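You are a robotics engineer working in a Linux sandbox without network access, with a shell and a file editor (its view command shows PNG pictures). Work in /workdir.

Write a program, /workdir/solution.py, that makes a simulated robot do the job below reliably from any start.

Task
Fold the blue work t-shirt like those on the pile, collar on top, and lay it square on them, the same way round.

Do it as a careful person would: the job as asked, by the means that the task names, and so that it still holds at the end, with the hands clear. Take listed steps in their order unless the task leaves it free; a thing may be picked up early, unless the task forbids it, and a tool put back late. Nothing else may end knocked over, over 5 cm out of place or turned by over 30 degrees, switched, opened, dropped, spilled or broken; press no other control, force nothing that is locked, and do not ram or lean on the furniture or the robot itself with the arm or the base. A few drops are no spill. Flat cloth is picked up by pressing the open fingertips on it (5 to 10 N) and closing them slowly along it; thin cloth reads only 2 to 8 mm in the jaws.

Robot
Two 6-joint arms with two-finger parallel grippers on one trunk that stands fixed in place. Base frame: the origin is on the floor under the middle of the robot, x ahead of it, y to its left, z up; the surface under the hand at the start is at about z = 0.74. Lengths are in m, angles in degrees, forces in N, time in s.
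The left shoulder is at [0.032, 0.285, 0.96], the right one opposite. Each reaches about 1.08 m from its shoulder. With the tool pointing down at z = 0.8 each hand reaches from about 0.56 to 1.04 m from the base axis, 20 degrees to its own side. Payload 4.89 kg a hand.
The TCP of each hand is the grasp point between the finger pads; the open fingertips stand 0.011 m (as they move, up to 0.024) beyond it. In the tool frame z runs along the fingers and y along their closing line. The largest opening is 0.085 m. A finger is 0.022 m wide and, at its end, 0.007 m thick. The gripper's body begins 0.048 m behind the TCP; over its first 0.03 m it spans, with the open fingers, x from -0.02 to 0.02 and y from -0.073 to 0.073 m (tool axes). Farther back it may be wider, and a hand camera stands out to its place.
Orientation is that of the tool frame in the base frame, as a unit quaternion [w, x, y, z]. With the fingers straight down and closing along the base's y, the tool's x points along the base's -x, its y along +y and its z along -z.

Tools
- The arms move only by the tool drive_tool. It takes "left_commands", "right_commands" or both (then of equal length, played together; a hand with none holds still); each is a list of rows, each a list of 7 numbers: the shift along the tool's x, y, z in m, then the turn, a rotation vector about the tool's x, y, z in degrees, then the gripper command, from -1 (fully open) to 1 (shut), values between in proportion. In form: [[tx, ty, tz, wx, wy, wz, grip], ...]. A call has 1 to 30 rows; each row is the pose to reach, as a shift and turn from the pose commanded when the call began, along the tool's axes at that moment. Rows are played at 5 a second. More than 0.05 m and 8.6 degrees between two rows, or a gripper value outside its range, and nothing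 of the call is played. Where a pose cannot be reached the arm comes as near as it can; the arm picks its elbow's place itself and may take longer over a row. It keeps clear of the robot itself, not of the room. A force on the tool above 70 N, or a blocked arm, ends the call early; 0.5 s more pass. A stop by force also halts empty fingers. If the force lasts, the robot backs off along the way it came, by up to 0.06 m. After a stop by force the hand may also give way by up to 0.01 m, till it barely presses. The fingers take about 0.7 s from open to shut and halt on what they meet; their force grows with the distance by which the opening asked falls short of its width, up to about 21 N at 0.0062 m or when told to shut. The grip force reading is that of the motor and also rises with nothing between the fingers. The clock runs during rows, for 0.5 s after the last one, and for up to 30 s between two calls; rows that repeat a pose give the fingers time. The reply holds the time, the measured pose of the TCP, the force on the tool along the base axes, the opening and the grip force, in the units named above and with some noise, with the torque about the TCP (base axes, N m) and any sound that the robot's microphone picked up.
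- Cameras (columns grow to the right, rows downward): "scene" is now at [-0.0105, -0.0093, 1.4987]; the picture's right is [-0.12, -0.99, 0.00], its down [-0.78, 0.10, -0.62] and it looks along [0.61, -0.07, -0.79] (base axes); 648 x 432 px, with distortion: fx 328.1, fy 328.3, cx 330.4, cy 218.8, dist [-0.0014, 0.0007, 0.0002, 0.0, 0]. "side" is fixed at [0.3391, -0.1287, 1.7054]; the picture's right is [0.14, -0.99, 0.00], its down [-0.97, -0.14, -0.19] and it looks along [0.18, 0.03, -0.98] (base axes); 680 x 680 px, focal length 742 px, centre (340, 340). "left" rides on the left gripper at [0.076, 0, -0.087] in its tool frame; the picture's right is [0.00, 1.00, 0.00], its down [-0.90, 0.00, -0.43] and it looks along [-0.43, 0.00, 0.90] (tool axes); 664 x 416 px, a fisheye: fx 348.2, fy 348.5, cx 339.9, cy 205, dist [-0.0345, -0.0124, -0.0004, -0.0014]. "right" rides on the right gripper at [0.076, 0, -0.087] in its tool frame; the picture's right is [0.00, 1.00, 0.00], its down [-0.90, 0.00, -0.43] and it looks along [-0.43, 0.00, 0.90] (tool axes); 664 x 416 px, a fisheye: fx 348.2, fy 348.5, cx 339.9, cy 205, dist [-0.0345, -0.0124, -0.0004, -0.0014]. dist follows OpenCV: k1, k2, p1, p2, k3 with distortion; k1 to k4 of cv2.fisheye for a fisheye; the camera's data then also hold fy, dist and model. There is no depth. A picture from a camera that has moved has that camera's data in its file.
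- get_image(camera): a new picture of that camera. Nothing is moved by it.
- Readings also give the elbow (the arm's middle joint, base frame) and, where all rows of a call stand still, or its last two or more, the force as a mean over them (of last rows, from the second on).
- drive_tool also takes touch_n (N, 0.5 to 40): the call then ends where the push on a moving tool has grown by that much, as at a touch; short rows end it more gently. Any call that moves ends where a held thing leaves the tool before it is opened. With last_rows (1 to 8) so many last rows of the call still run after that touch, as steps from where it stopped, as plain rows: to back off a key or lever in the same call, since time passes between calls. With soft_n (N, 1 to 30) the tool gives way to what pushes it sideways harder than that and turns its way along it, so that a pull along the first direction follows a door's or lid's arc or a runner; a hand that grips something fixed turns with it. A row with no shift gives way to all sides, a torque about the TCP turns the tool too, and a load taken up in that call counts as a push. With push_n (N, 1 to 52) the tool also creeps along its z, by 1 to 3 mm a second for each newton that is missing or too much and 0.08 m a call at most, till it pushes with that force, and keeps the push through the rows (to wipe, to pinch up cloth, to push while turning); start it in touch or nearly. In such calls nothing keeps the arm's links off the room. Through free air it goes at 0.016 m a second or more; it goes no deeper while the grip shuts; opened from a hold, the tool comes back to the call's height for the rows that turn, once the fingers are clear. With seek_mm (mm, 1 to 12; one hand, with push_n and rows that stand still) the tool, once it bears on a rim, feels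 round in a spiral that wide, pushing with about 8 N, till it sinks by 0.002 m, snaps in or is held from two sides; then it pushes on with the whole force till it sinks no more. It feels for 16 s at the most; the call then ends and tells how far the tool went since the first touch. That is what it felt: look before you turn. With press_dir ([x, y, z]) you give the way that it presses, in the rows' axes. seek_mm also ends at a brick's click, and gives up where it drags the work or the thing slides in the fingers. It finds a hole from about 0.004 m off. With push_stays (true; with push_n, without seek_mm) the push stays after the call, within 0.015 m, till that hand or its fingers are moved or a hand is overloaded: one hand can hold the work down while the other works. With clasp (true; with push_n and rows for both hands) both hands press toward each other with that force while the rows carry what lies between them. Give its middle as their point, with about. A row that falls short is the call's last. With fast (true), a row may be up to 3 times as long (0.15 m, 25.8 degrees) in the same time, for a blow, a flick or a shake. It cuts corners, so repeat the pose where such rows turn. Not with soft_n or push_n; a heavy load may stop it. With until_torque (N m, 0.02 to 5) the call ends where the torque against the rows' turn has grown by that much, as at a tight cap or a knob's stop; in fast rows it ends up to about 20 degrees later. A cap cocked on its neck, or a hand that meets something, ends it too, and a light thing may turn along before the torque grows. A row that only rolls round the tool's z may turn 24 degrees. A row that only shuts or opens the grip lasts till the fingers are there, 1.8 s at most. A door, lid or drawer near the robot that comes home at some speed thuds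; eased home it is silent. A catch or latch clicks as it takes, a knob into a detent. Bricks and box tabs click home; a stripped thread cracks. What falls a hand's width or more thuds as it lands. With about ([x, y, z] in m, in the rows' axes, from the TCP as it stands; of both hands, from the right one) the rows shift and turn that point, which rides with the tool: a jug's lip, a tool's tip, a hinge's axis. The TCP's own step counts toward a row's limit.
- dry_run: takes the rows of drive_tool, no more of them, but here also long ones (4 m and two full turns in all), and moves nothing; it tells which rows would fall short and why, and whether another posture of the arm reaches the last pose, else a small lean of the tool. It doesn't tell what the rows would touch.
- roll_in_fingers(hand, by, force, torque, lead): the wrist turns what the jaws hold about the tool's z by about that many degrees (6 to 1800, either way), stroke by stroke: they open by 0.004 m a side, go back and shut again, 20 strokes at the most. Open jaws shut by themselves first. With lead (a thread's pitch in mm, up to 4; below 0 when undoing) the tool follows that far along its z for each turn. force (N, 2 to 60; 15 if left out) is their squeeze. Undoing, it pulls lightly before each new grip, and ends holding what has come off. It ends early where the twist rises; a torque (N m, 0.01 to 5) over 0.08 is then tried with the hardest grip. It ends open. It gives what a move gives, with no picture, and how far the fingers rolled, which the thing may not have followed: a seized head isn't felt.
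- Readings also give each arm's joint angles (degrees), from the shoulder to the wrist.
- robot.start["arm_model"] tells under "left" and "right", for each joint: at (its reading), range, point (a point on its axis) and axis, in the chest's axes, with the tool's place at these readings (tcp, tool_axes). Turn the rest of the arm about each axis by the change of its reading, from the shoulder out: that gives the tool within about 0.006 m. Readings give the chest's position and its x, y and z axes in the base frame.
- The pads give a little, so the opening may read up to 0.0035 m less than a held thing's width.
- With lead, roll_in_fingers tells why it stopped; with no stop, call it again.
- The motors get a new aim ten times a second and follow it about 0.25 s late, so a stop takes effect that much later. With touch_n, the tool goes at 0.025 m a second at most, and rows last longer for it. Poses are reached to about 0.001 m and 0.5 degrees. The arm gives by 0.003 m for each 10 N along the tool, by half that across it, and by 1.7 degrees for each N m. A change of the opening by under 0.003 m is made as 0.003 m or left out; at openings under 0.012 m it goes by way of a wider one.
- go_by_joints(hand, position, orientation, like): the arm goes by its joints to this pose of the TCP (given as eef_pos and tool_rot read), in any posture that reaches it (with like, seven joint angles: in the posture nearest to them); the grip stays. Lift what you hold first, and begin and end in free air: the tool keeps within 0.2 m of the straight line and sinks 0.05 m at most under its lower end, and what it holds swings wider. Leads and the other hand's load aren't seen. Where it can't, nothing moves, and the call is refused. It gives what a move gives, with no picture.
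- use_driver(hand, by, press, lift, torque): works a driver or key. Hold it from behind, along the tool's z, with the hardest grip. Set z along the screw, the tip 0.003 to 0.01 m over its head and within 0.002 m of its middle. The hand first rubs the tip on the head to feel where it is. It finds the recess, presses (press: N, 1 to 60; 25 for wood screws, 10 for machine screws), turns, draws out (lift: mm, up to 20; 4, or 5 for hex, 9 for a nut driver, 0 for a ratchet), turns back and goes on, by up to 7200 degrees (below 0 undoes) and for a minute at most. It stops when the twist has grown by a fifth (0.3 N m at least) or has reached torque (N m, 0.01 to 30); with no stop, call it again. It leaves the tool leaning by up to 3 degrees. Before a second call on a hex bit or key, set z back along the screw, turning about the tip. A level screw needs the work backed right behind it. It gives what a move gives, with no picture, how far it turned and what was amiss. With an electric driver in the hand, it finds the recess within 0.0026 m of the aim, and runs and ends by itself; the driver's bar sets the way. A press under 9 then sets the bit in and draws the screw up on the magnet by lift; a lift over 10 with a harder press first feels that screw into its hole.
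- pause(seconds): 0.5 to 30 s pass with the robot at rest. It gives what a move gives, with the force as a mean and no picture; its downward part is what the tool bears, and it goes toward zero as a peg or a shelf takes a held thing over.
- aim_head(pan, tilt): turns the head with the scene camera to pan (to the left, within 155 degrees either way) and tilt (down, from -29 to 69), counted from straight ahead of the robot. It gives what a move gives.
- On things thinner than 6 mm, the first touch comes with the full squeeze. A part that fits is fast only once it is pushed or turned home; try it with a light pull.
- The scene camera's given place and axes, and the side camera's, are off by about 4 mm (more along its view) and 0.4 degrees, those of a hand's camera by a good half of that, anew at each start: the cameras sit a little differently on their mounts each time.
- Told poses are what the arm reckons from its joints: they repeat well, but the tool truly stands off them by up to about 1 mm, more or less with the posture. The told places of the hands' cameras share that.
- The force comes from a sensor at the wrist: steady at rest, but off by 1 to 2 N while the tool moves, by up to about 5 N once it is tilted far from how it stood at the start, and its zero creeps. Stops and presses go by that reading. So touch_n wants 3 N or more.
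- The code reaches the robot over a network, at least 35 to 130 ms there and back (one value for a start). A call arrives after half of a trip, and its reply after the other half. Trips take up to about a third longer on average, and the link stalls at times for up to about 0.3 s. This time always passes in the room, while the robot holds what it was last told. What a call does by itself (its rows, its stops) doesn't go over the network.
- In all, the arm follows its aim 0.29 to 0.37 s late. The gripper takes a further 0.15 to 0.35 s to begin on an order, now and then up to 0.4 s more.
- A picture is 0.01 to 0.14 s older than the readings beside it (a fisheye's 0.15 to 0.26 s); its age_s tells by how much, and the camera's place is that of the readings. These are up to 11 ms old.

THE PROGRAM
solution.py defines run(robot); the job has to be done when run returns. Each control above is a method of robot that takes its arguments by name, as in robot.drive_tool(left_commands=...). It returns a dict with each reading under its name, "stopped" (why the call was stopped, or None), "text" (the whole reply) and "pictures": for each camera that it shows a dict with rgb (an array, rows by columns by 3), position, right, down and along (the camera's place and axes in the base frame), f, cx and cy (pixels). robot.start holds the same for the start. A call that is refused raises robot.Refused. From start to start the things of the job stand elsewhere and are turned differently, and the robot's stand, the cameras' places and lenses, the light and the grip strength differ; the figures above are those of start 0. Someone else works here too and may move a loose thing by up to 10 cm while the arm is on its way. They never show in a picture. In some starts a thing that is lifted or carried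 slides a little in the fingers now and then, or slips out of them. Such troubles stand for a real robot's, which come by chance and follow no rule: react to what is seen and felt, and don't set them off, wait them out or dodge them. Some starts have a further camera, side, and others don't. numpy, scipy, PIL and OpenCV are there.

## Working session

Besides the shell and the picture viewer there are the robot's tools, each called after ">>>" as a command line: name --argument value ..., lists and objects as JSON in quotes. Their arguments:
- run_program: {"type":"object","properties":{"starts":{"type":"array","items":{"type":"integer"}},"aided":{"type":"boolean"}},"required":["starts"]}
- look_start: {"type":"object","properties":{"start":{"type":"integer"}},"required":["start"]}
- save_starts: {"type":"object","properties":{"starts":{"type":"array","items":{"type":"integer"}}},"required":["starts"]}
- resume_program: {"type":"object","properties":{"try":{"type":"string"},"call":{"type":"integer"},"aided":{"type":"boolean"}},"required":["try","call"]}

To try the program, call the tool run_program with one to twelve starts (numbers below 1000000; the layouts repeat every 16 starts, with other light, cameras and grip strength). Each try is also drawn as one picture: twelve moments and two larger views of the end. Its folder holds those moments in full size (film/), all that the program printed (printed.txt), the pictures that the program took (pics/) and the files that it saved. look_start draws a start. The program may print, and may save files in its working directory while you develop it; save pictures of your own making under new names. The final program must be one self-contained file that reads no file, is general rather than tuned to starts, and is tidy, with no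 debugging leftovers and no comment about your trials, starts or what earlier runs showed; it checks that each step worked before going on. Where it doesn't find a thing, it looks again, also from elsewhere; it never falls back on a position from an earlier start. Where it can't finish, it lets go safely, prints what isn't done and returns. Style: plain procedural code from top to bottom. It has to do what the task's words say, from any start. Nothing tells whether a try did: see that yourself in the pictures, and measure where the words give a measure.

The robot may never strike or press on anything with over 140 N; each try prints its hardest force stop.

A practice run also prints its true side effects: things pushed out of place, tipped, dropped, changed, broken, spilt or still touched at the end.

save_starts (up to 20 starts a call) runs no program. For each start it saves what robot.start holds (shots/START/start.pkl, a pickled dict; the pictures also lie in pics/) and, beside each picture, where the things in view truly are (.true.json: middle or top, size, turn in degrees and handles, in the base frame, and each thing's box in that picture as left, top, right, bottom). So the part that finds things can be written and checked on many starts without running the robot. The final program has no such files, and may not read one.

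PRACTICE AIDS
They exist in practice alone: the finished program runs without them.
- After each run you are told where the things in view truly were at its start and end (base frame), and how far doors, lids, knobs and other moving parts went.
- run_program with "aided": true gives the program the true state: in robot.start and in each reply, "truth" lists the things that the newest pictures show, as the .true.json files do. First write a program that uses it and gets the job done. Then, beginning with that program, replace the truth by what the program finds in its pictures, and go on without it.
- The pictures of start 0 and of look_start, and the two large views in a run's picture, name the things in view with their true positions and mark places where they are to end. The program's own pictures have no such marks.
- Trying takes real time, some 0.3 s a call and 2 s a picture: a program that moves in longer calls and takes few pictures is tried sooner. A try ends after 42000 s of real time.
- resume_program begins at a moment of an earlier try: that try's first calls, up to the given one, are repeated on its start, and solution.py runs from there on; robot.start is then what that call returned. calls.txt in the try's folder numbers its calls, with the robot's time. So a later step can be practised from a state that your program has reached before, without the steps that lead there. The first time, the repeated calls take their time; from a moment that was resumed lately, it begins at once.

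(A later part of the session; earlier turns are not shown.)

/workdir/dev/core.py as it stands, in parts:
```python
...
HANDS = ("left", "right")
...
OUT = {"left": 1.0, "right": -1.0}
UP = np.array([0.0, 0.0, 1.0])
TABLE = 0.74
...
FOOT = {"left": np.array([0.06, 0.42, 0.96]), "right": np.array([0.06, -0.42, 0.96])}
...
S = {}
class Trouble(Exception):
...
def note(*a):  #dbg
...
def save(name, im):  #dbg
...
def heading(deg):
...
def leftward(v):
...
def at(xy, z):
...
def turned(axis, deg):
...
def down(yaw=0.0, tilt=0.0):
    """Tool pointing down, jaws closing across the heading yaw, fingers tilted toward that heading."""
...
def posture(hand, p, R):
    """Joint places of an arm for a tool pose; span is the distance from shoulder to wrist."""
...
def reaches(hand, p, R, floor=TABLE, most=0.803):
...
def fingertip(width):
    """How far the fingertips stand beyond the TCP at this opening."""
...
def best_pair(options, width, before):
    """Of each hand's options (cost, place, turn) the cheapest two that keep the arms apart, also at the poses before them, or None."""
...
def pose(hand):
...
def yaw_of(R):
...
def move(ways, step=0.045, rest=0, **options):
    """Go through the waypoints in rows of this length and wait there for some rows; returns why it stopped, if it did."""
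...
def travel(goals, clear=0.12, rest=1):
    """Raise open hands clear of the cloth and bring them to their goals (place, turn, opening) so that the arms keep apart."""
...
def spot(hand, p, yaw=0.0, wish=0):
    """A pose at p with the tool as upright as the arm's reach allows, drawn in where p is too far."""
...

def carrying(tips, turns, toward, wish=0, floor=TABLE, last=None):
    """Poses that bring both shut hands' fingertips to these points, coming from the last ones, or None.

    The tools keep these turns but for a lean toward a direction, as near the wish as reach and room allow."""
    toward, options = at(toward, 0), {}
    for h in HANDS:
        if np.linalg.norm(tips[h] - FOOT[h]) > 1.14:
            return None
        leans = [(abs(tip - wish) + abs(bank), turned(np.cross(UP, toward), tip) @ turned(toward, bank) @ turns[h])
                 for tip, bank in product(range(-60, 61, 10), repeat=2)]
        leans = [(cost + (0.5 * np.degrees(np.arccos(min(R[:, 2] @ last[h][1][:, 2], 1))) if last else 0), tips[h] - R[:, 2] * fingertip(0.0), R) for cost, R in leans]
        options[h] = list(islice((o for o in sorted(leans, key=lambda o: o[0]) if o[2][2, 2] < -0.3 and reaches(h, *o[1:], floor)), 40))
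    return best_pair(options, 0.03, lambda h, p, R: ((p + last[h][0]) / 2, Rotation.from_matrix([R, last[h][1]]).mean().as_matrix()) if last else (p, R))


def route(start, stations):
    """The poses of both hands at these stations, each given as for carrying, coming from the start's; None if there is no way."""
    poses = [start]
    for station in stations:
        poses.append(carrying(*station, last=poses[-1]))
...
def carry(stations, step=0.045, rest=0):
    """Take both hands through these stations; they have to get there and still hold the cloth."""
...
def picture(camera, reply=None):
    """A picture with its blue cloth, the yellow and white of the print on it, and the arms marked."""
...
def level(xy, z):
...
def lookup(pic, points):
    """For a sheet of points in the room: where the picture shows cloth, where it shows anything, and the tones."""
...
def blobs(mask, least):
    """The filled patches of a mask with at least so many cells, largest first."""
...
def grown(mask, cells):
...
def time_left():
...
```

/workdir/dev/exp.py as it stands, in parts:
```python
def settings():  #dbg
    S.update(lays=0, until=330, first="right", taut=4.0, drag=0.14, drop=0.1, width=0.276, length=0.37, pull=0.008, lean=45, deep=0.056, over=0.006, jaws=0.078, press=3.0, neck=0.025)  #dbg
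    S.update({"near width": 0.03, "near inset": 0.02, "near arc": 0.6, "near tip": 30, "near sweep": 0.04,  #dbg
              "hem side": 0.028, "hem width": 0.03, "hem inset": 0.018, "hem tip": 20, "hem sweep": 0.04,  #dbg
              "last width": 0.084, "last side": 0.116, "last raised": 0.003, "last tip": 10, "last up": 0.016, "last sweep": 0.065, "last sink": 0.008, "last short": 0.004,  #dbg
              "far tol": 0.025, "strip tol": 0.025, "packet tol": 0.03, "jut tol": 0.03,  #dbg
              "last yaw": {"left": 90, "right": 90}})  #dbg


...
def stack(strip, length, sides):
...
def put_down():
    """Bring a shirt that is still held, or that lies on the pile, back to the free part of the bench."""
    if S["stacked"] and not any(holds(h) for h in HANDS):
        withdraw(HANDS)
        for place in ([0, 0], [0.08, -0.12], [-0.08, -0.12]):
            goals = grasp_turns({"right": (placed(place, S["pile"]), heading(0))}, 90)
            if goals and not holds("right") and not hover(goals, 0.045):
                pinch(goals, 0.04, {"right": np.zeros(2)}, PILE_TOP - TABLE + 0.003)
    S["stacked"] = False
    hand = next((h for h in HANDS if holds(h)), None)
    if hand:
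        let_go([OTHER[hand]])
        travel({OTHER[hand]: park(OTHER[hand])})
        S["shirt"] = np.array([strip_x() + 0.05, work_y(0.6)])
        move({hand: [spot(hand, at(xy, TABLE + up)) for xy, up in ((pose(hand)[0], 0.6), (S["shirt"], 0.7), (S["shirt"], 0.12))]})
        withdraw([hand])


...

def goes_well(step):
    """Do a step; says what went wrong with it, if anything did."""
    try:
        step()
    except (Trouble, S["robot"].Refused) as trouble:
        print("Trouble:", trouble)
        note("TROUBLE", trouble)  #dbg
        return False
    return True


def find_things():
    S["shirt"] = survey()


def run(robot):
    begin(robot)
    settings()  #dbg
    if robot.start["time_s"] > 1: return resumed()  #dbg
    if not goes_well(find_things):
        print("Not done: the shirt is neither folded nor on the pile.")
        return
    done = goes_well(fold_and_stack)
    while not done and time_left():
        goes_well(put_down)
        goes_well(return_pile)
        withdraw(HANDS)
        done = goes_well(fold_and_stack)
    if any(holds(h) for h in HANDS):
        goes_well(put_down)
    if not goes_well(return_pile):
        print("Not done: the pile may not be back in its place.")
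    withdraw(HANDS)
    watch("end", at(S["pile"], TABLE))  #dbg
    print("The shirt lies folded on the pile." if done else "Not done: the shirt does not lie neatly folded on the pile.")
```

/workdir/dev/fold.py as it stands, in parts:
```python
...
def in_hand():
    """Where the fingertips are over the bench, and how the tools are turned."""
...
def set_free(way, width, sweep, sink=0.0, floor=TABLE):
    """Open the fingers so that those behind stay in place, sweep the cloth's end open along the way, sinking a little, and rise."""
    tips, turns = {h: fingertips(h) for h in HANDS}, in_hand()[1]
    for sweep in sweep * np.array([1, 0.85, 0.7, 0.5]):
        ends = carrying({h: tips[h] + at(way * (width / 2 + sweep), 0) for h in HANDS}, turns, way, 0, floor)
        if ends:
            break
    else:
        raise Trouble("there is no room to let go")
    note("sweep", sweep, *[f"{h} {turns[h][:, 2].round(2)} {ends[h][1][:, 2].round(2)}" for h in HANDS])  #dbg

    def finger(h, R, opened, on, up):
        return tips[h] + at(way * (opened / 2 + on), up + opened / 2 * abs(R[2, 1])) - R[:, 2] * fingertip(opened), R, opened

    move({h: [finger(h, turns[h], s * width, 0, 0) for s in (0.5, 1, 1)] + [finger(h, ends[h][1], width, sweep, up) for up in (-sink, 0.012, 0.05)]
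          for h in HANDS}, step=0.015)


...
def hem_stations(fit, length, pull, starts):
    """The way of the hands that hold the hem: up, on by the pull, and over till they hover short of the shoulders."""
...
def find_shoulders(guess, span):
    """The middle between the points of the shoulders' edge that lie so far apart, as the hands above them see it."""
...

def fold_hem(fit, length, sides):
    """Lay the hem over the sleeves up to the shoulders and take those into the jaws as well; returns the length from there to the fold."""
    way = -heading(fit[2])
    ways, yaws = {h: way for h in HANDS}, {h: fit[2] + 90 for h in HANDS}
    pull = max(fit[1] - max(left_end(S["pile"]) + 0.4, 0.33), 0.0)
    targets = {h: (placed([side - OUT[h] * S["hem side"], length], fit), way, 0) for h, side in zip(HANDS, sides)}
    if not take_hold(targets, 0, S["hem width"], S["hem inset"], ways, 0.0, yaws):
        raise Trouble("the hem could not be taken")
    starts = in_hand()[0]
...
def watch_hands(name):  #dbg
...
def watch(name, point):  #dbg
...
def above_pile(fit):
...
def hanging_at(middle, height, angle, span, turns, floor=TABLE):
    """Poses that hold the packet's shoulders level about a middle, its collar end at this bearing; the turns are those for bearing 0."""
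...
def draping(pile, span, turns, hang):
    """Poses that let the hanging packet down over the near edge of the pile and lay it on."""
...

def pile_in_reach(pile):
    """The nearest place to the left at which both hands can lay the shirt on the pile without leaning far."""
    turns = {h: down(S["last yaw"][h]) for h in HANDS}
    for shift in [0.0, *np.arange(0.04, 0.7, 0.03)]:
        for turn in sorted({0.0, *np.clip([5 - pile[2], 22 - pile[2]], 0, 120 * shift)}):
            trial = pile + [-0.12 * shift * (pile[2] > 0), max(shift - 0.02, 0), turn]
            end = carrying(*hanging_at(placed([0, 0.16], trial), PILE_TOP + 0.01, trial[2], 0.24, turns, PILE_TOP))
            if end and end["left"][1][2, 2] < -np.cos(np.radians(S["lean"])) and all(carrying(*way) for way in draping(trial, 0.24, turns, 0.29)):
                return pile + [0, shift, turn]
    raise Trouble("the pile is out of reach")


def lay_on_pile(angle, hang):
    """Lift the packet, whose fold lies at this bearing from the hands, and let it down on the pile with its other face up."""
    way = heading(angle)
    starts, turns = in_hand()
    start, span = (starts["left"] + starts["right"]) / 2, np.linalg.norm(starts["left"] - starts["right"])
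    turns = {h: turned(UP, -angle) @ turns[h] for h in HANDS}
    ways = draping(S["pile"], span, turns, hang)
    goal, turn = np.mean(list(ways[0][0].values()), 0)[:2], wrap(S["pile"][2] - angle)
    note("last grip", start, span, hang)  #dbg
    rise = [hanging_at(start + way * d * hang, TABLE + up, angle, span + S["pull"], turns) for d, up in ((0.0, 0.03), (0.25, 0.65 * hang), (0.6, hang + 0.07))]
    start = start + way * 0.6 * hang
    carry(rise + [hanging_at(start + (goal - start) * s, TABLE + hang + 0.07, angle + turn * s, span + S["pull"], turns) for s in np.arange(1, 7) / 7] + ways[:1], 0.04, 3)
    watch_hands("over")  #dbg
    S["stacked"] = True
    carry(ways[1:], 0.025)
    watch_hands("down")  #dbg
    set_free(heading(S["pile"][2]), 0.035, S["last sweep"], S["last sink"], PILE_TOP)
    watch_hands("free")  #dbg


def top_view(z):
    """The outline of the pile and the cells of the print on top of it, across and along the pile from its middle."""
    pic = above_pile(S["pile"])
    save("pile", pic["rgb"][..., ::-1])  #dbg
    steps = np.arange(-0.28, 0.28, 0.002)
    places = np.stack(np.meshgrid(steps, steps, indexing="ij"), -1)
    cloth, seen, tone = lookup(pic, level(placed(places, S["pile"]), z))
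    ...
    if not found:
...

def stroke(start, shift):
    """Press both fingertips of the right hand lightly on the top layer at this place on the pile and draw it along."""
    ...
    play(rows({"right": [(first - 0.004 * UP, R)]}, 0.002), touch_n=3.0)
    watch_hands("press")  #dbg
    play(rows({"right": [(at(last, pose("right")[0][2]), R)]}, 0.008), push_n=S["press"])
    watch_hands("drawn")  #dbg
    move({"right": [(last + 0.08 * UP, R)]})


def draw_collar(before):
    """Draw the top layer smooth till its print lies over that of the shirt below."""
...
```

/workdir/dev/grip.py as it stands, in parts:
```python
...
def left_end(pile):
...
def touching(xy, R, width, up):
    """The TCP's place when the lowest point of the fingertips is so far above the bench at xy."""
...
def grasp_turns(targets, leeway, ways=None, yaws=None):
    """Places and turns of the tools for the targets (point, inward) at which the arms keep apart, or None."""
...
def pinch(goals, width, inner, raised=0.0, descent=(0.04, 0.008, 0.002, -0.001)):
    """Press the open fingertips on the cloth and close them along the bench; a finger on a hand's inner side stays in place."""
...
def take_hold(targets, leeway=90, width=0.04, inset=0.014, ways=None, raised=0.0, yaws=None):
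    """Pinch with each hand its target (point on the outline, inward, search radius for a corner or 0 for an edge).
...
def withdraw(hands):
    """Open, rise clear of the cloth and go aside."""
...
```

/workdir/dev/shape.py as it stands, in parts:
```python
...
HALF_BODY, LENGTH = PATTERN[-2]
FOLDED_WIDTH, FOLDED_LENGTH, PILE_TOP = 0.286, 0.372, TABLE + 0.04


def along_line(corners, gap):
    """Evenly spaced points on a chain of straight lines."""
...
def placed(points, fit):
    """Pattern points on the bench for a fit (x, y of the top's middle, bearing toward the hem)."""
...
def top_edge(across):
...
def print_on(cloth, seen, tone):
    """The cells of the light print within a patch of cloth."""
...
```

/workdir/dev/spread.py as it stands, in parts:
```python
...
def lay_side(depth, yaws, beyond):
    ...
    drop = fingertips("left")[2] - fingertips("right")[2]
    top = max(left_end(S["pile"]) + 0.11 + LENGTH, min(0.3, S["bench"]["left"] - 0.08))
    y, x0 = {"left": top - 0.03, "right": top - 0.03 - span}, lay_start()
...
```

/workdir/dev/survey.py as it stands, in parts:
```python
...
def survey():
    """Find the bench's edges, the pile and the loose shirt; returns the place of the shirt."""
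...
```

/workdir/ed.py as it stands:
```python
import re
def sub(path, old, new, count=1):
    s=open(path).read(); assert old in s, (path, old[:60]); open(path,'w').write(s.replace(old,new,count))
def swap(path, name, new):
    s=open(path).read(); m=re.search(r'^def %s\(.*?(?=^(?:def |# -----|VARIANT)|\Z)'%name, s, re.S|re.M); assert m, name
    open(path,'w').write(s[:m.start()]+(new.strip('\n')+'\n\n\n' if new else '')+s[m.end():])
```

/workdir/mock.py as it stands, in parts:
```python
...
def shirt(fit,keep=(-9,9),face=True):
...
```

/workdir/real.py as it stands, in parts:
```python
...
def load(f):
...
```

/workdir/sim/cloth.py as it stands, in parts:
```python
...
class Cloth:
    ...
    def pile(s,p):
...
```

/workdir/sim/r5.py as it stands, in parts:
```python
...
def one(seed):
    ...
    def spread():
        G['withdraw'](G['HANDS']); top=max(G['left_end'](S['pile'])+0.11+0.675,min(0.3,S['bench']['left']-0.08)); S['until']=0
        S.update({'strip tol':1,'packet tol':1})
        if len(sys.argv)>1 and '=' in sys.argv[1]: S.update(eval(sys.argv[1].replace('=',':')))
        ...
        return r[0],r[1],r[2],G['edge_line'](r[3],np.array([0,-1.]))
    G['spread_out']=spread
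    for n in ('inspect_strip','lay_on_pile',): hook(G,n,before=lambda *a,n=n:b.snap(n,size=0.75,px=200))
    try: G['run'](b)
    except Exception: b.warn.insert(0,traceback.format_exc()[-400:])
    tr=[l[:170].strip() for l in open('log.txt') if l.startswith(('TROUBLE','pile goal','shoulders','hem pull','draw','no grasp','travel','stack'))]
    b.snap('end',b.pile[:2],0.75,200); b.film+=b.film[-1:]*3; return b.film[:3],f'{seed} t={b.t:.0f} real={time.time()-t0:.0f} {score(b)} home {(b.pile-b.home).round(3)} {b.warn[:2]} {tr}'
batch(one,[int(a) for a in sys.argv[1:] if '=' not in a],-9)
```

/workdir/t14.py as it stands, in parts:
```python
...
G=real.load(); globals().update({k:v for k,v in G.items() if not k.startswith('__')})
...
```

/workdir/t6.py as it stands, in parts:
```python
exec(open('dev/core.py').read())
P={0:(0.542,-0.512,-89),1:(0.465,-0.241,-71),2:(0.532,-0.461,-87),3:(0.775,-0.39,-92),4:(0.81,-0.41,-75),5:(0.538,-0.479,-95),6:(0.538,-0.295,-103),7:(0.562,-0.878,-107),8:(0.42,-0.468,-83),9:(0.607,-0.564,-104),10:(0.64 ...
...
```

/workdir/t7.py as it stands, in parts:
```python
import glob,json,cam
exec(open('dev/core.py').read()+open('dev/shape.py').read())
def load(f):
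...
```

```bash
cd /workdir && export OMP_NUM_THREADS=1 OPENBLAS_NUM_THREADS=1 && cat > /tmp/e.py <<'EOF'
from ed import sub, swap
swap('dev/fold.py','fold_hem','''
def lay_hem(guess, span):
    """Set the hem down short of the shoulders and open the fingers in front till they are past those; returns the jaws' places and turns."""
    way, width = -heading(guess[2]), S["deep"] + S["over"]

    def finger(xy, R, on, up, opened, lean):
        tilt = turned(np.cross(at(way, 0), UP), lean)
        return touching(xy + way * (on - width / 2), tilt @ R, opened, up) + tilt @ at(way * opened / 2, 0), tilt @ R, opened

    near = [(-0.035, 0.07, 0.0, 10), (-0.012, 0.045, 0.0, 20), (-0.012, 0.045, 0.0, 20)]
    there = [(0.0, 0.018, s * width, 20) for s in (0, 0.33, 0.67, 1, 1, 1)] + [(0.0, 0.008, width, 0)]
    for path in (near, there):
        middle = find_shoulders(guess, span)
        guess = np.array([*(middle + way * top_edge(span / 2)), guess[2]])
        targets = {h: (middle + way * (width / 2 - S["deep"]) - OUT[h] * leftward(way) * span / 2, way) for h in HANDS}
        goals = grasp_turns(targets, 0, {h: way for h in HANDS}, {h: guess[2] + 90 for h in HANDS})
        if not goals or move({h: [finger(*goals[h], *step) for step in path] for h in HANDS}, 0.025):
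            raise Trouble("the hem could not be set down")
    return goals


def fold_hem(fit, length, sides):
    """Lay the hem over the sleeves up to the shoulders and take those into the jaws as well; returns the length from there to the fold."""
    way = -heading(fit[2])
    ways, yaws = {h: way for h in HANDS}, {h: fit[2] + 90 for h in HANDS}
    pull = max(fit[1] - max(left_end(S["pile"]) + 0.4, 0.33), 0.0)
    targets = {h: (placed([side - OUT[h] * S["hem side"], length], fit), way, 0) for h, side in zip(HANDS, sides)}
    if not any(take_hold(targets, leeway, S["hem width"], S["hem inset"], ways, 0.0, yaws) for leeway in (0, 30)):
        raise Trouble("the hem could not be taken")
    starts = in_hand()[0]
    span = np.linalg.norm(starts["left"] - starts["right"])
    note("hem pull", pull, *[f"{h} {pose(h)[1][:, 2].round(2)} {yaw_of(pose(h)[1]):.0f}" for h in HANDS])  #dbg
    carry(hem_stations(fit, length, pull, starts), 0.04)
    goals = lay_hem(np.array([*(fit[:2] - way * pull), fit[2]]), span)
    watch_hands("open")  #dbg
    pinch(goals, S["deep"] + S["over"], {h: -way for h in HANDS}, S["last raised"], (0.003, -0.001))
    return (length - S["hem inset"] - S["hem width"] / 2 - S["deep"] - top_edge(span / 2)) / 2 - 0.01
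''')
swap('dev/fold.py','top_view','''
def on_top(pic, across, along, z):
    """Places on the pile, across and along it from its middle, and what the picture shows there."""
    places = np.stack(np.meshgrid(across, along, indexing="ij"), -1)
    return places, *lookup(pic, level(placed(places, S["pile"]), z))


def top_view(z):
    """The places that the pile covers and those of the print on top of it."""
    pic = above_pile(S["pile"])
    save("pile", pic["rgb"][..., ::-1])  #dbg
    places, cloth, seen, tone = on_top(pic, *[np.arange(-0.28, 0.28, 0.002)] * 2, z)
    found = blobs(cloth, 5000)
    if not found:
        raise Trouble("the pile is not in sight")
    return places[found[0]], places[print_on(found[0], seen, tone)]


def find_collar():
    """The place on the pile of the shirt's top, going by the seam round its collar."""
    travel({"right": (*spot("right", at(placed([0, 0.1], S["pile"]), PILE_TOP + 0.16), S["pile"][2]), 0.085)}, 0.16, 2)
    pic = picture("right")
    save("collar", pic["rgb"][..., ::-1])  #dbg
    places, cloth, seen, tone = on_top(pic, np.arange(-0.13, 0.13, 0.001), np.arange(-0.02, 0.2, 0.001), PILE_TOP + 0.01)
    plain = ~grown(~cloth | print_on(cloth, seen, tone), 7)
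    if plain.mean() < 0.3:
        raise Trouble("the pile is not in sight")
    light = tone[..., 0] + tone[..., 2] / 2
    lines = cv2.GaussianBlur(light, (0, 0), 2.5) - light
    lines = np.float32(np.clip(lines / (2 * np.median(np.abs(lines[plain]))), -1, 1) * plain)
    arcs = [cv2.ellipse(np.zeros((201, 201), np.float32), (210, 100), (110, half), 0, 115, 245, 1) for half in (80, 85, 90, 95, 100)]
    match = np.max([cv2.filter2D(lines, -1, arc / arc.sum(), borderType=cv2.BORDER_CONSTANT) for arc in arcs], 0)
    top = places[np.unravel_index(match.argmax(), match.shape)] + [0, COLLAR_DEPTH]
    note("collar", top, match.max())  #dbg
    if match.max() < 0.45:
        raise Trouble("the collar does not lie open on top")
    return top
''')
swap('dev/fold.py','draw_collar','''
def draw_collar():
    """Draw the slack out of the top layer till the collar lies over that of the shirt below."""
    top = find_collar()
    for _ in range(2):
        if top[1] < COLLAR_END - 0.011:
            stroke(top - [0, 0.03], [-top[0] / 2, COLLAR_END - top[1]])
            top = find_collar()
    if np.abs(top - [0, COLLAR_END]).max() > 0.02:
        raise Trouble("the collar does not lie over that of the shirt below")
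''')
sub('dev/fold.py','''    watch_hands("press")  #dbg\n''','')
sub('dev/fold.py','''    watch_hands("drawn")  #dbg\n''','')
sub('dev/fold.py','''    watch_hands("over")  #dbg\n''','')
sub('dev/fold.py','''    watch_hands("free")  #dbg\n''','')
sub('dev/fold.py','placed([0, 0.16], trial)','placed([0, COLLAR_END], trial)')
sub('dev/fold.py','''            if end and end["left"][1][2, 2] < -np.cos(np.radians(S["lean"])) and all(carrying(*way) for way in draping(trial, 0.24, turns, 0.29)):''','''            if end and end["left"][1][2, 2] < -np.cos(np.radians(S["lean"])) and route(None, draping(trial, 0.225, turns, 0.275)):''')
sub('dev/shape.py','FOLDED_WIDTH, FOLDED_LENGTH, PILE_TOP = 0.286, 0.372, TABLE + 0.04\n','FOLDED_WIDTH, FOLDED_LENGTH, PILE_TOP = 0.286, 0.372, TABLE + 0.04\n# From the top of a shirt to the lowest point of its collar, and to the middle of the folded shirt.\nCOLLAR_DEPTH, COLLAR_END = 0.105, 0.173\n')
sub('dev/exp.py','deep=0.056, over=0.006, jaws=0.078','deep=0.066, over=0.008, jaws=0.095')
sub('dev/exp.py','draw_collar(before)','draw_collar()')
sub('dev/exp.py','''    S["shirt"] = survey()''','''    S["shirt"] = survey()
    S["room"] = max(left_end(S["pile"]) + 0.11, left_end(pile_in_reach(S["pile"])) + 0.06)''')
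sub('dev/spread.py','top = max(left_end(S["pile"]) + 0.11 + LENGTH,','top = max(S["room"] + LENGTH,')
sub('sim/r5.py',"top=max(G['left_end'](S['pile'])+0.11+0.675","top=max(S['room']+0.675")
sub('sim/r5.py',"    G['spread_out']=spread\n","    G['spread_out']=spread\n    fc=G['find_collar']; k=[0]\n    def collar():\n        try: fc()\n        except G['Trouble']: pass\n        k[0]+=1; return np.array([0,0.15 if k[0]==1 else 0.17])\n    G['find_collar']=collar\n")
sub('sim/r5.py',"'packet tol':1","'jut tol':1")
sub('sim/r5.py',"'shoulders','hem pull','draw','no grasp','travel','stack'","'hem pull','strip [','sweep 0.0','no grasp','travel'")
EOF
PYTHONPATH=. python3 /tmp/e.py && python3 build.py core shape survey grip spread fold exp res && (cd sim && timeout 560 python3 r5.py 0 1 2 3 4 5 6 7 8 9 10 11 12 13 14 15 | sed "s/'sweep 0.04 [^']*', //" | cut -c1-700)
```

```text
unused: ['TIME_LIMIT']
0 t=89 real=37 far -2.8 near -9.3 left -0.1 right -0.5 neck -0.4 fill 0.98 front 0.94 top 11.3 home [0. 0. 0.] [] ['strip [0.627, 0.421, -91.372] length 0.678 width 0.261', 'pile goal [0.537, -0.515, 1.0]', 'hem pull 0.091 left [ 0.17 -0.   -0.98] -1 right [ 0.34 -0.01 -0.94] -1', 'sweep 0.065 left [ 0.01 -0.5  -0.87] [ 0.3  -0.49 -0.81] right [-0.17 -0.   -0.98] [-0.17 -0.   -0.98]']
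1 t=90 real=30 far +4.5 near -7.9 left -0.6 right +0.0 neck -0.7 fill 0.96 front 0.95 top 5.8 home [0. 0. 0.] [] ['strip [0.613, 0.736, -89.339] length 0.672 width 0.275', 'pile goal [0.464, -0.242, 19.0]', 'hem pull 0.382 left [-0.34 -0.   -0.94] 1 right [-0.  0. -1.] 1', 'sweep 0.065 left [-0.04 -0.38 -0.93] [-0.04 -0.38 -0.93] right [-0.16 -0.06 -0.98] [-0.16 -0.06 -0.98]']
2 t=89 real=27 far -4.6 near -6.8 left +0.3 right -0.6 neck +0.8 fill 0.96 front 0.93 top 10.3 home [0. 0. 0.] [] ['strip [0.61, 0.475, -89.333] length 0.672 width 0.274', 'pile goal [0.528, -0.461, 3.0]', 'hem pull 0.145 left [ 0.  0. -1.] 1 right [ 0.17  0.   -0.98] 1', 'sweep 0.065 left [-0.15 -0.35 -0.93] [ 0.18 -0.33 -0.93] right [-0.17 -0.01 -0.98] [-0.17 -0.01 -0.98]']
3 t=113 real=30 far -5.7 near -7.0 left +0.5 right -0.0 neck +0.3 fill 0.91 front 0.99 top 8.9 home [ 0.002 -0.001  0.006] [] ['strip [0.755, 0.601, -93.119] length 0.679 width 0.269', 'pile goal [0.771, -0.291, 5.0]', 'hem pull 0.271 left [ 0.  0. -1.] -3 right [ 0.34 -0.02 -0.94] -3', 'sweep 0.065 left [ 0.35 -0.14 -0.93] [ 0.77 -0.11 -0.63] right [-0.19  0.33 -0.93] [ 0.13  0.35 -0.93]']
4 t=111 real=30 far +1.7 near -6.4 left +0.3 right -0.9 neck +0.6 fill 0.98 front 0.96 top 5.2 home [0.001 0.002 0.013] [] ['strip [0.676, 0.589, -89.672] length 0.668 width 0.275', 'pile goal [0.807, -0.339, 22.0]', 'hem pull 0.259 left [ 0.  0. -1.] 0 right [ 0.34  0.   -0.94] 0', 'sweep 0.065 left [ 0.05 -0.52 -0.85] [ 0.46 -0.35 -0.81] right [-0.07  0.16 -0.98] [ 0.25  0.29 -0.93]']
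5 t=89 real=32 far +3.3 near -7.3 left -0.4 right -0.3 neck +0.1 fill 0.97 front 0.96 top 5.1 home [0. 0. 0.] [] ['strip [0.612, 0.463, -89.508] length 0.673 width 0.275', 'pile goal [0.535, -0.478, -4.916]', 'hem pull 0.133 left [ 0.  0. -1.] 0 right [ 0.17  0.   -0.98] 0', 'sweep 0.065 left [ 0.13 -0.35 -0.93] [ 0.44 -0.38 -0.81] right [-0.17  0.01 -0.98] [-0.17  0.01 -0.98]']
6 t=89 real=35 far +5.2 near -9.9 left -0.3 right -0.5 neck -0.0 fill 0.97 front 0.95 top 5.5 home [0. 0. 0.] [] ['strip [0.619, 0.665, -90.26] length 0.672 width 0.275', 'pile goal [0.535, -0.295, -13.0]', 'hem pull 0.335 left [-0.34  0.   -0.94] -0 right [ 0. -0. -1.] -0', 'sweep 0.065 left [-0.24 -0.3  -0.93] [-0.08 -0.33 -0.94] right [-0.17  0.04 -0.98] [-0.17  0.04 -0.98]']
7 t=134 real=40 far -5.3 near -4.9 left +1.5 right -0.0 neck -0.5 fill 0.98 front 0.97 top 9.7 home [ 0.014 -0.003  0.017] ['reach left [ 0.403 -0.407  1.1  ] 0.830 145 run>goes_well>fold_and_stack>stack>lay_on_pile>carry>move>play', 'reach left [ 0.402 -0.41   1.099] 0.843 141 run>goes_well>fold_and_stack>stack>lay_on_pile>carry>move>play'] ['strip [0.612, 0.363, -89.202] length 0.671 width 0.275', 'pile goal [0.56, -0.566, 20.2]', "no grasp {'left': (array([ 0.73150921, -0.30673043]), array([-0.01392772,  0.999903  ]), 0), 'right': (array([ 0.51109807, -0.30980056]), array([-0.01392772,  0.999903  ]", 'hem pull 0.033 left [ 0.33 -0.08 -0.94] -14 right [ 0.5   0.01 -0.87] 1', 'sweep 0.065 l
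8 t=89 real=27 far +0.2 near -5.7 left -0.2 right -0.5 neck +0.6 fill 0.95 front 0.96 top 6.3 home [0. 0. 0.] [] ['strip [0.614, 0.477, -89.672] length 0.671 width 0.275', 'pile goal [0.416, -0.469, 7.0]', 'hem pull 0.147 left [-0. -0. -1.] 0 right [ 0.17  0.   -0.98] 0', 'sweep 0.065 left [-0.12 -0.36 -0.93] [-0.12 -0.36 -0.93] right [-0.17 -0.02 -0.98] [-0.17 -0.02 -0.98]']
9 t=112 real=29 far -4.0 near -6.5 left -0.6 right -0.2 neck +0.1 fill 0.96 front 0.93 top 8.8 home [ 0.004 -0.004 -0.293] [] ['strip [0.615, 0.442, -89.683] length 0.671 width 0.274', 'pile goal [0.602, -0.436, 1.294]', 'hem pull 0.112 left [ 0.17  0.   -0.98] 0 right [ 0.34  0.   -0.94] 0', 'sweep 0.065 left [ 0.17 -0.34 -0.93] [ 0.48 -0.33 -0.81] right [-0.17 -0.   -0.98] [-0.17 -0.   -0.98]']
10 t=88 real=27 far +0.9 near -5.3 left -0.4 right -0.4 neck +0.3 fill 0.94 front 0.94 top 6.4 home [0. 0. 0.] [] ['strip [0.618, 0.694, -89.898] length 0.674 width 0.276', 'pile goal [0.636, -0.261, -10.0]', 'hem pull 0.364 left [-0.34 -0.   -0.94] 0 right [ 0. -0. -1.] 0', 'sweep 0.065 left [-0.22 -0.31 -0.93] [ 0.1  -0.37 -0.93] right [-0.17  0.03 -0.98] [-0.17  0.03 -0.98]']
11 t=89 real=26 far +2.5 near -6.5 left -0.2 right -0.5 neck -0.2 fill 0.98 front 0.96 top 4.8 home [0. 0. 0.] [] ['strip [0.614, 0.509, -89.5] length 0.672 width 0.275', 'pile goal [0.623, -0.463, 17.0]', 'hem pull 0.179 left [-0.  0. -1.] 0 right [ 0.17  0.   -0.98] 0', 'sweep 0.065 left [-0.06 -0.37 -0.93] [ 0.13 -0.48 -0.87] right [-0.17 -0.05 -0.98] [-0.17 -0.05 -0.98]']
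12 t=111 real=40 far -3.1 near -7.8 left +0.3 right -0.7 neck +0.8 fill 0.95 front 0.96 top 9.9 home [0.002 0.    0.015] [] ['strip [0.619, 0.508, -90.311] length 0.671 width 0.275', 'pile goal [0.741, -0.411, 16.4]', 'hem pull 0.178 left [ 0. -0. -1.] -0 right [ 0.34 -0.   -0.94] -0', 'sweep 0.065 left [ 0.14 -0.48 -0.87] [ 0.31 -0.58 -0.75] right [-0.17 -0.05 -0.98] [ 0. -0. -1.]']
13 t=89 real=28 far +1.4 near -6.3 left -0.6 right +0.0 neck +0.2 fill 0.90 front 0.87 top 7.4 home [0. 0. 0.] [] ['strip [0.613, 0.531, -89.465] length 0.673 width 0.274', 'pile goal [0.588, -0.434, 13.0]', 'hem pull 0.201 left [-0.17 -0.   -0.98] 1 right [ 0.17  0.   -0.98] 1', 'sweep 0.065 left [-0.08 -0.37 -0.93] [ 0.08 -0.33 -0.94] right [-0.17 -0.04 -0.98] [-0.17 -0.04 -0.98]']
14 t=113 real=27 far -0.8 near -4.5 left -0.3 right -0.2 neck +0.4 fill 0.96 front 0.94 top 6.2 home [ 0.    -0.001 -0.111] [] ['strip [0.615, 0.467, -89.383] length 0.67 width 0.274', 'pile goal [0.725, -0.452, 16.889]', 'hem pull 0.137 left [ 0.  0. -1.] 1 right [ 0.17  0.   -0.98] 1', 'sweep 0.065 left [ 0.14 -0.48 -0.87] [ 0.31 -0.58 -0.75] right [-0.17 -0.05 -0.98] [-0.17 -0.05 -0.98]']
15 t=89 real=27 far +2.1 near -6.4 left -0.1 right -0.6 neck +0.2 fill 0.95 front 0.92 top 6.1 home [0. 0. 0.] [] ['strip [0.618, 0.586, -89.919] length 0.669 width 0.275', 'pile goal [0.57, -0.374, 12.883]', 'hem pull 0.256 left [-0.17 -0.   -0.98] 0 right [ 0.17  0.   -0.98] 0', 'sweep 0.065 left [-0.08 -0.37 -0.93] [-0.08 -0.37 -0.93] right [-0.17 -0.04 -0.98] [-0.17 -0.04 -0.98]']
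```

```bash
cd /workdir && export OMP_NUM_THREADS=1 OPENBLAS_NUM_THREADS=1 && cat > /tmp/e.py <<'EOF'
from ed import sub, swap
swap('dev/core.py','carrying','''
def carrying(tips, turns, toward, wish=0, floor=TABLE, last=None):
    """Poses that bring both shut hands' fingertips to these points, coming from the last ones, or None.

    The tools keep these turns but for a lean toward a direction, as near the wish as reach and room allow."""
    def halfway(h, p, R):
        return ((p + last[h][0]) / 2, Rotation.from_matrix([R, last[h][1]]).mean().as_matrix()) if last else (p, R)

    toward, options = at(toward, 0), {}
    for h in HANDS:
        if np.linalg.norm(tips[h] - FOOT[h]) > 1.14:
            return None
        leans = [(abs(tip - wish) + abs(bank), turned(np.cross(UP, toward), tip) @ turned(toward, bank) @ turns[h])
                 for tip, bank in product(range(-60, 61, 10), repeat=2)]
        leans = [(cost + (0.5 * np.degrees(np.arccos(min(R[:, 2] @ last[h][1][:, 2], 1))) if last else 0), tips[h] - R[:, 2] * fingertip(0.0), R) for cost, R in leans]
        options[h] = list(islice((o for o in sorted(leans, key=lambda o: o[0])
                                  if o[2][2, 2] < -0.3 and reaches(h, *o[1:], floor) and posture(h, *halfway(h, *o[1:]))["span"] < 0.81), 40))
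    return best_pair(options, 0.03, halfway)
''')
EOF
PYTHONPATH=. python3 /tmp/e.py && python3 build.py core shape survey grip spread fold exp res && (cd sim && timeout 560 python3 r5.py 7 | sed "s/'sweep 0.04 [^']*', //" | cut -c1-1500); sed -n '/last grip/,/sweep/p' /tmp/s7/log.txt | cut -c1-200; sed -n 1,200p sim/bot.py | grep -n "warn" | cut -c1-220
```

```text
unused: ['TIME_LIMIT']
7 t=134 real=39 far -5.3 near -4.9 left +1.5 right -0.0 neck -0.5 fill 0.98 front 0.97 top 9.7 home [ 0.014 -0.003  0.017] ['reach left [ 0.403 -0.407  1.1  ] 0.830 145 run>goes_well>fold_and_stack>stack>lay_on_pile>carry>move>play', 'reach left [ 0.402 -0.41   1.099] 0.843 141 run>goes_well>fold_and_stack>stack>lay_on_pile>carry>move>play'] ['strip [0.612, 0.363, -89.202] length 0.671 width 0.275', 'pile goal [0.56, -0.566, 20.2]', "no grasp {'left': (array([ 0.73150921, -0.30673043]), array([-0.01392772,  0.999903  ]), 0), 'right': (array([ 0.51109807, -0.30980056]), array([-0.01392772,  0.999903  ]", 'hem pull 0.033 left [ 0.33 -0.08 -0.94] -14 right [ 0.5   0.01 -0.87] 1', 'sweep 0.065 left [ 0.03 -0.52 -0.85] [ 0.08 -0.65 -0.75] right [-0.16 -0.06 -0.98] [-0.16 -0.06 -0.98]']
last grip [0.614, 0.271] 0.22 0.267
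t=72.9 n=30 real=3 | l [ 0.473 -0.299  1.1  ] F[-0.4, -2.1, -0.4] w=0.004 | r [ 0.428 -0.532  1.101] F[0.4, 2.1, -0.6] w=0.004
t=79.6 n=30 real=3 | l [ 0.367 -0.467  1.095] F[0.9, -3.9, -0.0] w=0.004 | r [ 0.423 -0.701  1.101] F[-0.9, 3.9, -0.9] w=0.004
t=83.9 n=18 real=2 | l [ 0.344 -0.505  1.092] F[2.1, -5.2, 0.1] w=0.004 | r [ 0.421 -0.737  1.101] F[-2.1, 5.2, -1.1] w=0.004
t=90.6 n=30 real=3 | l [ 0.415 -0.479  1.013] F[1.1, -3.2, -0.6] w=0.004 | r [ 0.502 -0.707  1.02 ] F[-1.1, 3.1, -0.4] w=0.004
t=96.2 n=24 real=3 | l [ 0.608 -0.412  0.817] F[0.8, -1.9, 1.0] w=0.004 | r [ 0.691 -0.637  0.82 ] F[-0.7, 2.4, 1.2] w=0.004
   truth left [[0.616, -0.488, 0.813], [0.646, -0.578, 0.812], [0.614, -0.629, 0.804], [0.639, -0.579, 0.787]] [0.636, -0.534, 0.807] None 0.862
   pic 20 left
   truth right [[0.615, -0.488, 0.813], [0.646, -0.578, 0.812], [0.614, -0.629, 0.804], [0.639, -0.579, 0.787]] [0.635, -0.534, 0.807] None 0.862
   pic 21 right
sweep 0.065 left [ 0.03 -0.52 -0.85] [ 0.08 -0.65 -0.75] right [-0.16 -0.06 -0.98] [-0.16 -0.06 -0.98]
29:        s.t=0; s.P={}; s.w={h:0.085 for h in H}; s.grips={}; s.w0={}; s.F={h:np.zeros(3) for h in H}; s.calls=0; s.film=[]; s.warn=[]
60:            if s.grips.get(h) and tip[2]>T+0.1 and s.rng.random()<s.slip*0.04: s.grips[h]=[]; s.sync(); s.warn.append(f'slip {h} {s.t:.0f}')
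66:                    if pen.max()>0.03: s.warn.append(f'{h} hit the pile {s.t:.0f}')
96:                if po['span']>0.817 or po['span']<0.15 or abs(po['roll'])>178: s.warn.append(f"reach {h} {p.round(3)} {po['span']:.3f} {po['roll']:.0f} {s.where()}")
103:            if cl<0.003: s.warn.append(f'clearance {cl:.3f} {s.aim["left"][0].round(2)} {s.aim["right"][0].round(2)} {s.where()}')
```

```bash
cd /workdir && python3 -c "
import pickle
st=pickle.load(open('shots/5/start.pkl','rb'))
for h in ('left','right'):
    m=st['arm_model'][h]
    print(h,m if not isinstance(m,dict) else {k:(v if k!='joints' else [(j['at'],j['range']) for j in v]) for k,v in m.items()})
" | cut -c1-900; grep -h "left_joint" runs/023_start5/printed.txt | head -3; for k in 4 11 12 14 8 2; do sed -n '/last grip/,/sweep/p' /tmp/s$k/log.txt | grep "^t=" | cut -c1-14 | tr '\n' ' '; echo; done
```

```text
left {'at': [8.09, -0.02, 0.0, 104.68, 104.71, 90.02, 8.08], 'range': [[-170.0, 170.0], [-95.0, 112.0], [0.0, 0.0], [2.0, 164.0], [-66.0, 273.0], [-170.0, 170.0], [-175.0, 175.0]], 'point': [[0.06, 0.42, 0.0], [0.0406, 0.2834, 0.0], [0.0406, 0.2834, 0.0], [0.0589, 0.4131, 0.425], [0.4343, 0.3597, 0.3258], [0.4165, 0.234, 0.3258], [0.5156, 0.2199, 0.2259]], 'axis': [[0.0, 0.0, -1.0], [0.1408, 0.99, 0.0], [0.0, 0.0, 0.0], [0.1408, 0.99, 0.0], [-0.1408, -0.99, 0.0], [0.99, -0.1408, 0.0009], [-0.0009, -0.0003, 1.0]], 'slides': [False, False, False, False, False, False, False], 'tcp': [0.5157, 0.22, 0.0838], 'tool_axes': [[-1.0, 0.0002, -0.0009], [0.0002, 1.0, 0.0003], [0.0009, 0.0003, -1.0]]}
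right {'at': [10.46, 22.14, 0.0, 82.38, 104.49, 90.04, 10.45], 'range': [[-170.0, 170.0], [-95.0, 112.0], [0.0, 0.0], [2.0, 164.0], [-66.0, 273.0], [-170.0, 170.0], [-175.0, 175.0]], 'point': [[0.06, -0.42, 0.0], [0.035, -0.2843, 0.0], [0.035, -0.2843, 0.0], [0.2163, -0.384, 0.3937], [0.5894, -0.3151, 0.2954], [0.5664, -0.1903, 0.2954], [0.6647, -0.1722, 0.1953]], 'axis': [[0.0, 0.0, 1.0], [-0.1815, 0.9834, 0.0], [0.0, 0.0, 0.0], [-0.1815, 0.9834, 0.0], [0.1815, -0.9834, 0.0], [-0.9834, -0.1815, 0.0006], [-0.0004, -0.0008, -1.0]], 'slides': [False, False, False, False, False, False, False], 'tcp': [0.6646, -0.1723, 0.0533], 'tool_axes': [[-1.0, -0.0002, 0.0004], [-0.0002, 1.0, -0.0008], [-0.0004, -0.0008, -1.0]]}
t=70.1 n=30 re t=71.8 n=5 rea t=76.5 n=20 re 
t=59.0 n=30 re t=60.9 n=6 rea t=65.6 n=20 re 
t=69.5 n=30 re t=71.4 n=6 rea t=76.1 n=20 re 
t=70.1 n=30 re t=72.0 n=6 rea t=76.7 n=20 re 
t=59.0 n=30 re t=60.9 n=6 rea t=66.0 n=22 re 
t=59.2 n=30 re t=60.9 n=5 rea t=65.6 n=20 re 
```

```bash
cd /workdir && export OMP_NUM_THREADS=1 OPENBLAS_NUM_THREADS=1 && cat > /tmp/e.py <<'EOF'
from ed import sub, swap
swap('dev/core.py','carrying','''
def carrying(tips, turns, toward, wish=0, floor=TABLE, last=None):
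    """Poses that bring both shut hands' fingertips to these points, coming from the last ones, or None.

    The tools keep these turns but for a lean toward a direction, as near the wish as reach and room allow."""
    def halfway(h, p, R):
        return ((p + last[h][0]) / 2, Rotation.from_matrix([R, last[h][1]]).mean().as_matrix()) if last else (p, R)

    def gets_there(h, p, R):
        if R[2, 2] > -0.3 or not reaches(h, p, R, floor):
            return False
        way = [posture(h, *one) for one in (last[h] if last else (p, R), halfway(h, p, R), (p, R))]
        return way[1]["span"] < 0.81 and np.ptp([a["roll"] for a in way]) < 150

    toward, options = at(toward, 0), {}
    for h in HANDS:
        if np.linalg.norm(tips[h] - FOOT[h]) > 1.14:
            return None
        leans = [(abs(tip - wish) + abs(bank), turned(np.cross(UP, toward), tip) @ turned(toward, bank) @ turns[h])
                 for tip, bank in product(range(-60, 61, 10), repeat=2)]
        leans = [(cost + (0.5 * np.degrees(np.arccos(min(R[:, 2] @ last[h][1][:, 2], 1))) if last else 0), tips[h] - R[:, 2] * fingertip(0.0), R) for cost, R in leans]
        options[h] = list(islice((o for o in sorted(leans, key=lambda o: o[0]) if gets_there(h, *o[1:])), 40))
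    return best_pair(options, 0.03, halfway)
''')
swap('dev/fold.py','pile_in_reach','''
def pile_in_reach(pile):
    """The nearest place to the left at which both hands can lay the shirt on the pile without leaning far."""
    turns = {h: down(90) for h in HANDS}
    start = carrying(*hanging_at(np.array([0.55, -0.2]), TABLE + 0.3, -20, 0.23, turns))
    for shift in [0.0, *np.arange(0.04, 0.7, 0.03)]:
        for turn in sorted({0.0, *np.clip(np.array([5, 14, 22]) - pile[2], 0, 120 * shift)}):
            trial = pile + [-0.12 * shift * (pile[2] > 0), max(shift - 0.02, 0), turn]
            end = carrying(*hanging_at(placed([0, COLLAR_END], trial), PILE_TOP + 0.01, trial[2], 0.24, turns, PILE_TOP), start)
            if end and end["left"][1][2, 2] < -np.cos(np.radians(S["lean"])) and route(start, draping(trial + [0, 0, 3 * (shift > 0)], 0.225, turns, 0.275)):
                return pile + [0, shift, turn]
    raise Trouble("the pile is out of reach")
''')
sub('dev/fold.py','for h in HANDS}, turns, way, 0, floor)','for h in HANDS}, turns, way, 0, floor, {h: pose(h) for h in HANDS})')
EOF
PYTHONPATH=. python3 /tmp/e.py && python3 build.py core shape survey grip spread fold exp res && (cd sim && timeout 560 python3 r5.py 7 0 3 4 8 9 11 12 14 | sed "s/'sweep 0.04 [^']*', //" | cut -c1-700); for k in 7 0 3 4 8 9 11 12 14; do sed -n '/last grip/,/sweep/p' /tmp/s$k/log.txt | grep "^t=" | cut -c1-12 | tr '\n' ' '; echo; done
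```

```text
unused: ['TIME_LIMIT']
7 t=117 real=34 far +1.2 near -5.7 left -0.4 right -0.3 neck +0.2 fill 0.96 front 0.96 top 5.8 home [ 0.009 -0.001  0.01 ] [] ['strip [0.612, 0.383, -89.109] length 0.671 width 0.275', 'pile goal [0.56, -0.506, 5.0]', "no grasp {'left': (array([ 0.73216035, -0.28618207]), array([-0.01555124,  0.99987907]), 0), 'right': (array([ 0.51215981, -0.28960377]), array([-0.01555124,  0.99987907]", 'hem pull 0.053 left [ 0.34  0.01 -0.94] 1 right [ 0.5   0.01 -0.87] 1', 'sweep 0.065 left [-0.08 -0.65 -0.75] [ 0.32 -0.62 -0.72] right [-0.17 -0.02 -0.98] [-0.17 -0.02 -0.98]']
0 t=89 real=37 far -2.8 near -9.3 left -0.1 right -0.5 neck -0.4 fill 0.98 front 0.94 top 11.3 home [0. 0. 0.] [] ['strip [0.627, 0.421, -91.372] length 0.678 width 0.261', 'pile goal [0.537, -0.515, 1.0]', 'hem pull 0.091 left [ 0.17 -0.   -0.98] -1 right [ 0.34 -0.01 -0.94] -1', 'sweep 0.065 left [ 0.01 -0.5  -0.87] [ 0.14 -0.64 -0.75] right [-0.17 -0.   -0.98] [-0.17 -0.   -0.98]']
3 t=113 real=30 far -5.7 near -7.0 left +0.5 right -0.0 neck +0.3 fill 0.91 front 0.99 top 8.9 home [ 0.002 -0.001  0.006] [] ['strip [0.755, 0.601, -93.119] length 0.679 width 0.269', 'pile goal [0.771, -0.291, 5.0]', 'hem pull 0.271 left [ 0.  0. -1.] -3 right [ 0.34 -0.02 -0.94] -3', 'sweep 0.065 left [ 0.35 -0.14 -0.93] [ 0.51 -0.44 -0.74] right [-0.19  0.33 -0.93] [-0.01  0.18 -0.98]']
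4 t=111 real=31 far +1.7 near -6.4 left +0.3 right -0.9 neck +0.6 fill 0.98 front 0.96 top 5.2 home [0.001 0.002 0.013] [] ['strip [0.676, 0.589, -89.672] length 0.668 width 0.275', 'pile goal [0.807, -0.339, 22.0]', 'hem pull 0.259 left [ 0.  0. -1.] 0 right [ 0.34  0.   -0.94] 0', 'sweep 0.065 left [ 0.05 -0.52 -0.85] [ 0.35 -0.55 -0.76] right [-0.07  0.16 -0.98] [ 0.16  0.07 -0.98]']
8 t=89 real=28 far +0.2 near -5.7 left -0.2 right -0.5 neck +0.6 fill 0.95 front 0.96 top 6.3 home [0. 0. 0.] [] ['strip [0.614, 0.477, -89.672] length 0.671 width 0.275', 'pile goal [0.416, -0.469, 7.0]', 'hem pull 0.147 left [-0. -0. -1.] 0 right [ 0.17  0.   -0.98] 0', 'sweep 0.065 left [-0.12 -0.36 -0.93] [-0.12 -0.36 -0.93] right [-0.17 -0.02 -0.98] [-0.17 -0.02 -0.98]']
9 t=112 real=30 far -4.0 near -6.5 left -0.6 right -0.2 neck +0.1 fill 0.96 front 0.93 top 8.8 home [ 0.004 -0.004 -0.293] [] ['strip [0.615, 0.442, -89.683] length 0.671 width 0.274', 'pile goal [0.602, -0.436, 1.294]', 'hem pull 0.112 left [ 0.17  0.   -0.98] 0 right [ 0.34  0.   -0.94] 0', 'sweep 0.065 left [ 0.17 -0.34 -0.93] [ 0.32 -0.49 -0.81] right [-0.17 -0.   -0.98] [-0.17 -0.   -0.98]']
11 t=89 real=28 far +2.5 near -6.5 left -0.2 right -0.5 neck -0.2 fill 0.98 front 0.96 top 4.8 home [0. 0. 0.] [] ['strip [0.614, 0.509, -89.5] length 0.672 width 0.275', 'pile goal [0.623, -0.463, 17.0]', 'hem pull 0.179 left [-0.  0. -1.] 0 right [ 0.17  0.   -0.98] 0', 'sweep 0.065 left [-0.06 -0.37 -0.93] [ 0.13 -0.48 -0.87] right [-0.17 -0.05 -0.98] [-0.17 -0.05 -0.98]']
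12 t=111 real=41 far -3.1 near -7.8 left +0.3 right -0.7 neck +0.8 fill 0.95 front 0.96 top 9.9 home [0.002 0.    0.015] [] ['strip [0.619, 0.508, -90.311] length 0.671 width 0.275', 'pile goal [0.741, -0.411, 16.4]', 'hem pull 0.178 left [ 0. -0. -1.] -0 right [ 0.34 -0.   -0.94] -0', 'sweep 0.065 left [ 0.14 -0.48 -0.87] [ 0.31 -0.58 -0.75] right [-0.17 -0.05 -0.98] [-0.12 -0.21 -0.97]']
14 t=113 real=28 far -0.8 near -4.5 left -0.3 right -0.2 neck +0.4 fill 0.96 front 0.94 top 6.2 home [ 0.    -0.001 -0.111] [] ['strip [0.615, 0.467, -89.383] length 0.67 width 0.274', 'pile goal [0.725, -0.452, 16.889]', 'hem pull 0.137 left [ 0.  0. -1.] 1 right [ 0.17  0.   -0.98] 1', 'sweep 0.065 left [ 0.14 -0.48 -0.87] [ 0.31 -0.58 -0.75] right [-0.17 -0.05 -0.98] [-0.17 -0.05 -0.98]']
t=72.5 n=30  t=74.2 n=5 r t=78.9 n=20  
t=59.2 n=30  t=61.3 n=7 r t=66.0 n=20  
t=71.3 n=30  t=72.8 n=4 r t=77.5 n=20  
t=70.1 n=30  t=71.8 n=5 r t=76.5 n=20  
t=59.0 n=30  t=60.9 n=6 r t=66.0 n=22  
t=70.3 n=30  t=72.0 n=5 r t=76.7 n=20  
t=59.0 n=30  t=60.9 n=6 r t=65.6 n=20  
t=69.5 n=30  t=71.4 n=6 r t=76.1 n=20  
t=70.1 n=30  t=72.0 n=6 r t=76.7 n=20  
```

```bash
cd /workdir && export OMP_NUM_THREADS=1 OPENBLAS_NUM_THREADS=1 && cat > /tmp/e.py <<'EOF'
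from ed import sub, swap
sub('dev/exp.py','left_end(pile_in_reach(S["pile"])) + 0.06','left_end(pile_in_reach(S["pile"])) + 0.05')
sub('dev/exp.py','''def goes_well(step):''','''def goes_well(step, *arguments):''')
sub('dev/exp.py','''        step()''','''        step(*arguments)''')
sub('dev/exp.py','''        goes_well(return_pile)
        withdraw(HANDS)''','''        goes_well(return_pile)
        goes_well(withdraw, HANDS)''')
sub('dev/exp.py','''    withdraw(HANDS)
    watch("end"''','''    goes_well(withdraw, HANDS)
    watch("end"''')
sub('dev/exp.py','''    while not done and time_left():
''','''    while not done and time_left():
        if S["stacked"]: break  #dbg
''')
EOF
PYTHONPATH=. python3 /tmp/e.py && python3 build.py core shape survey grip spread fold exp res && (cd sim && timeout 560 python3 r5.py 7 | cut -c1-200)
```

```text
unused: ['TIME_LIMIT']
7 t=117 real=43 far +3.9 near -10.2 left +0.6 right -0.9 neck +0.2 fill 0.91 front 0.95 top 6.8 home [ 0.009 -0.001  0.01 ] [] ['sweep 0.04 left [-0.5  -0.   -0.87] [-0.5  -0.   -0.87] right [-0.5  -0
```

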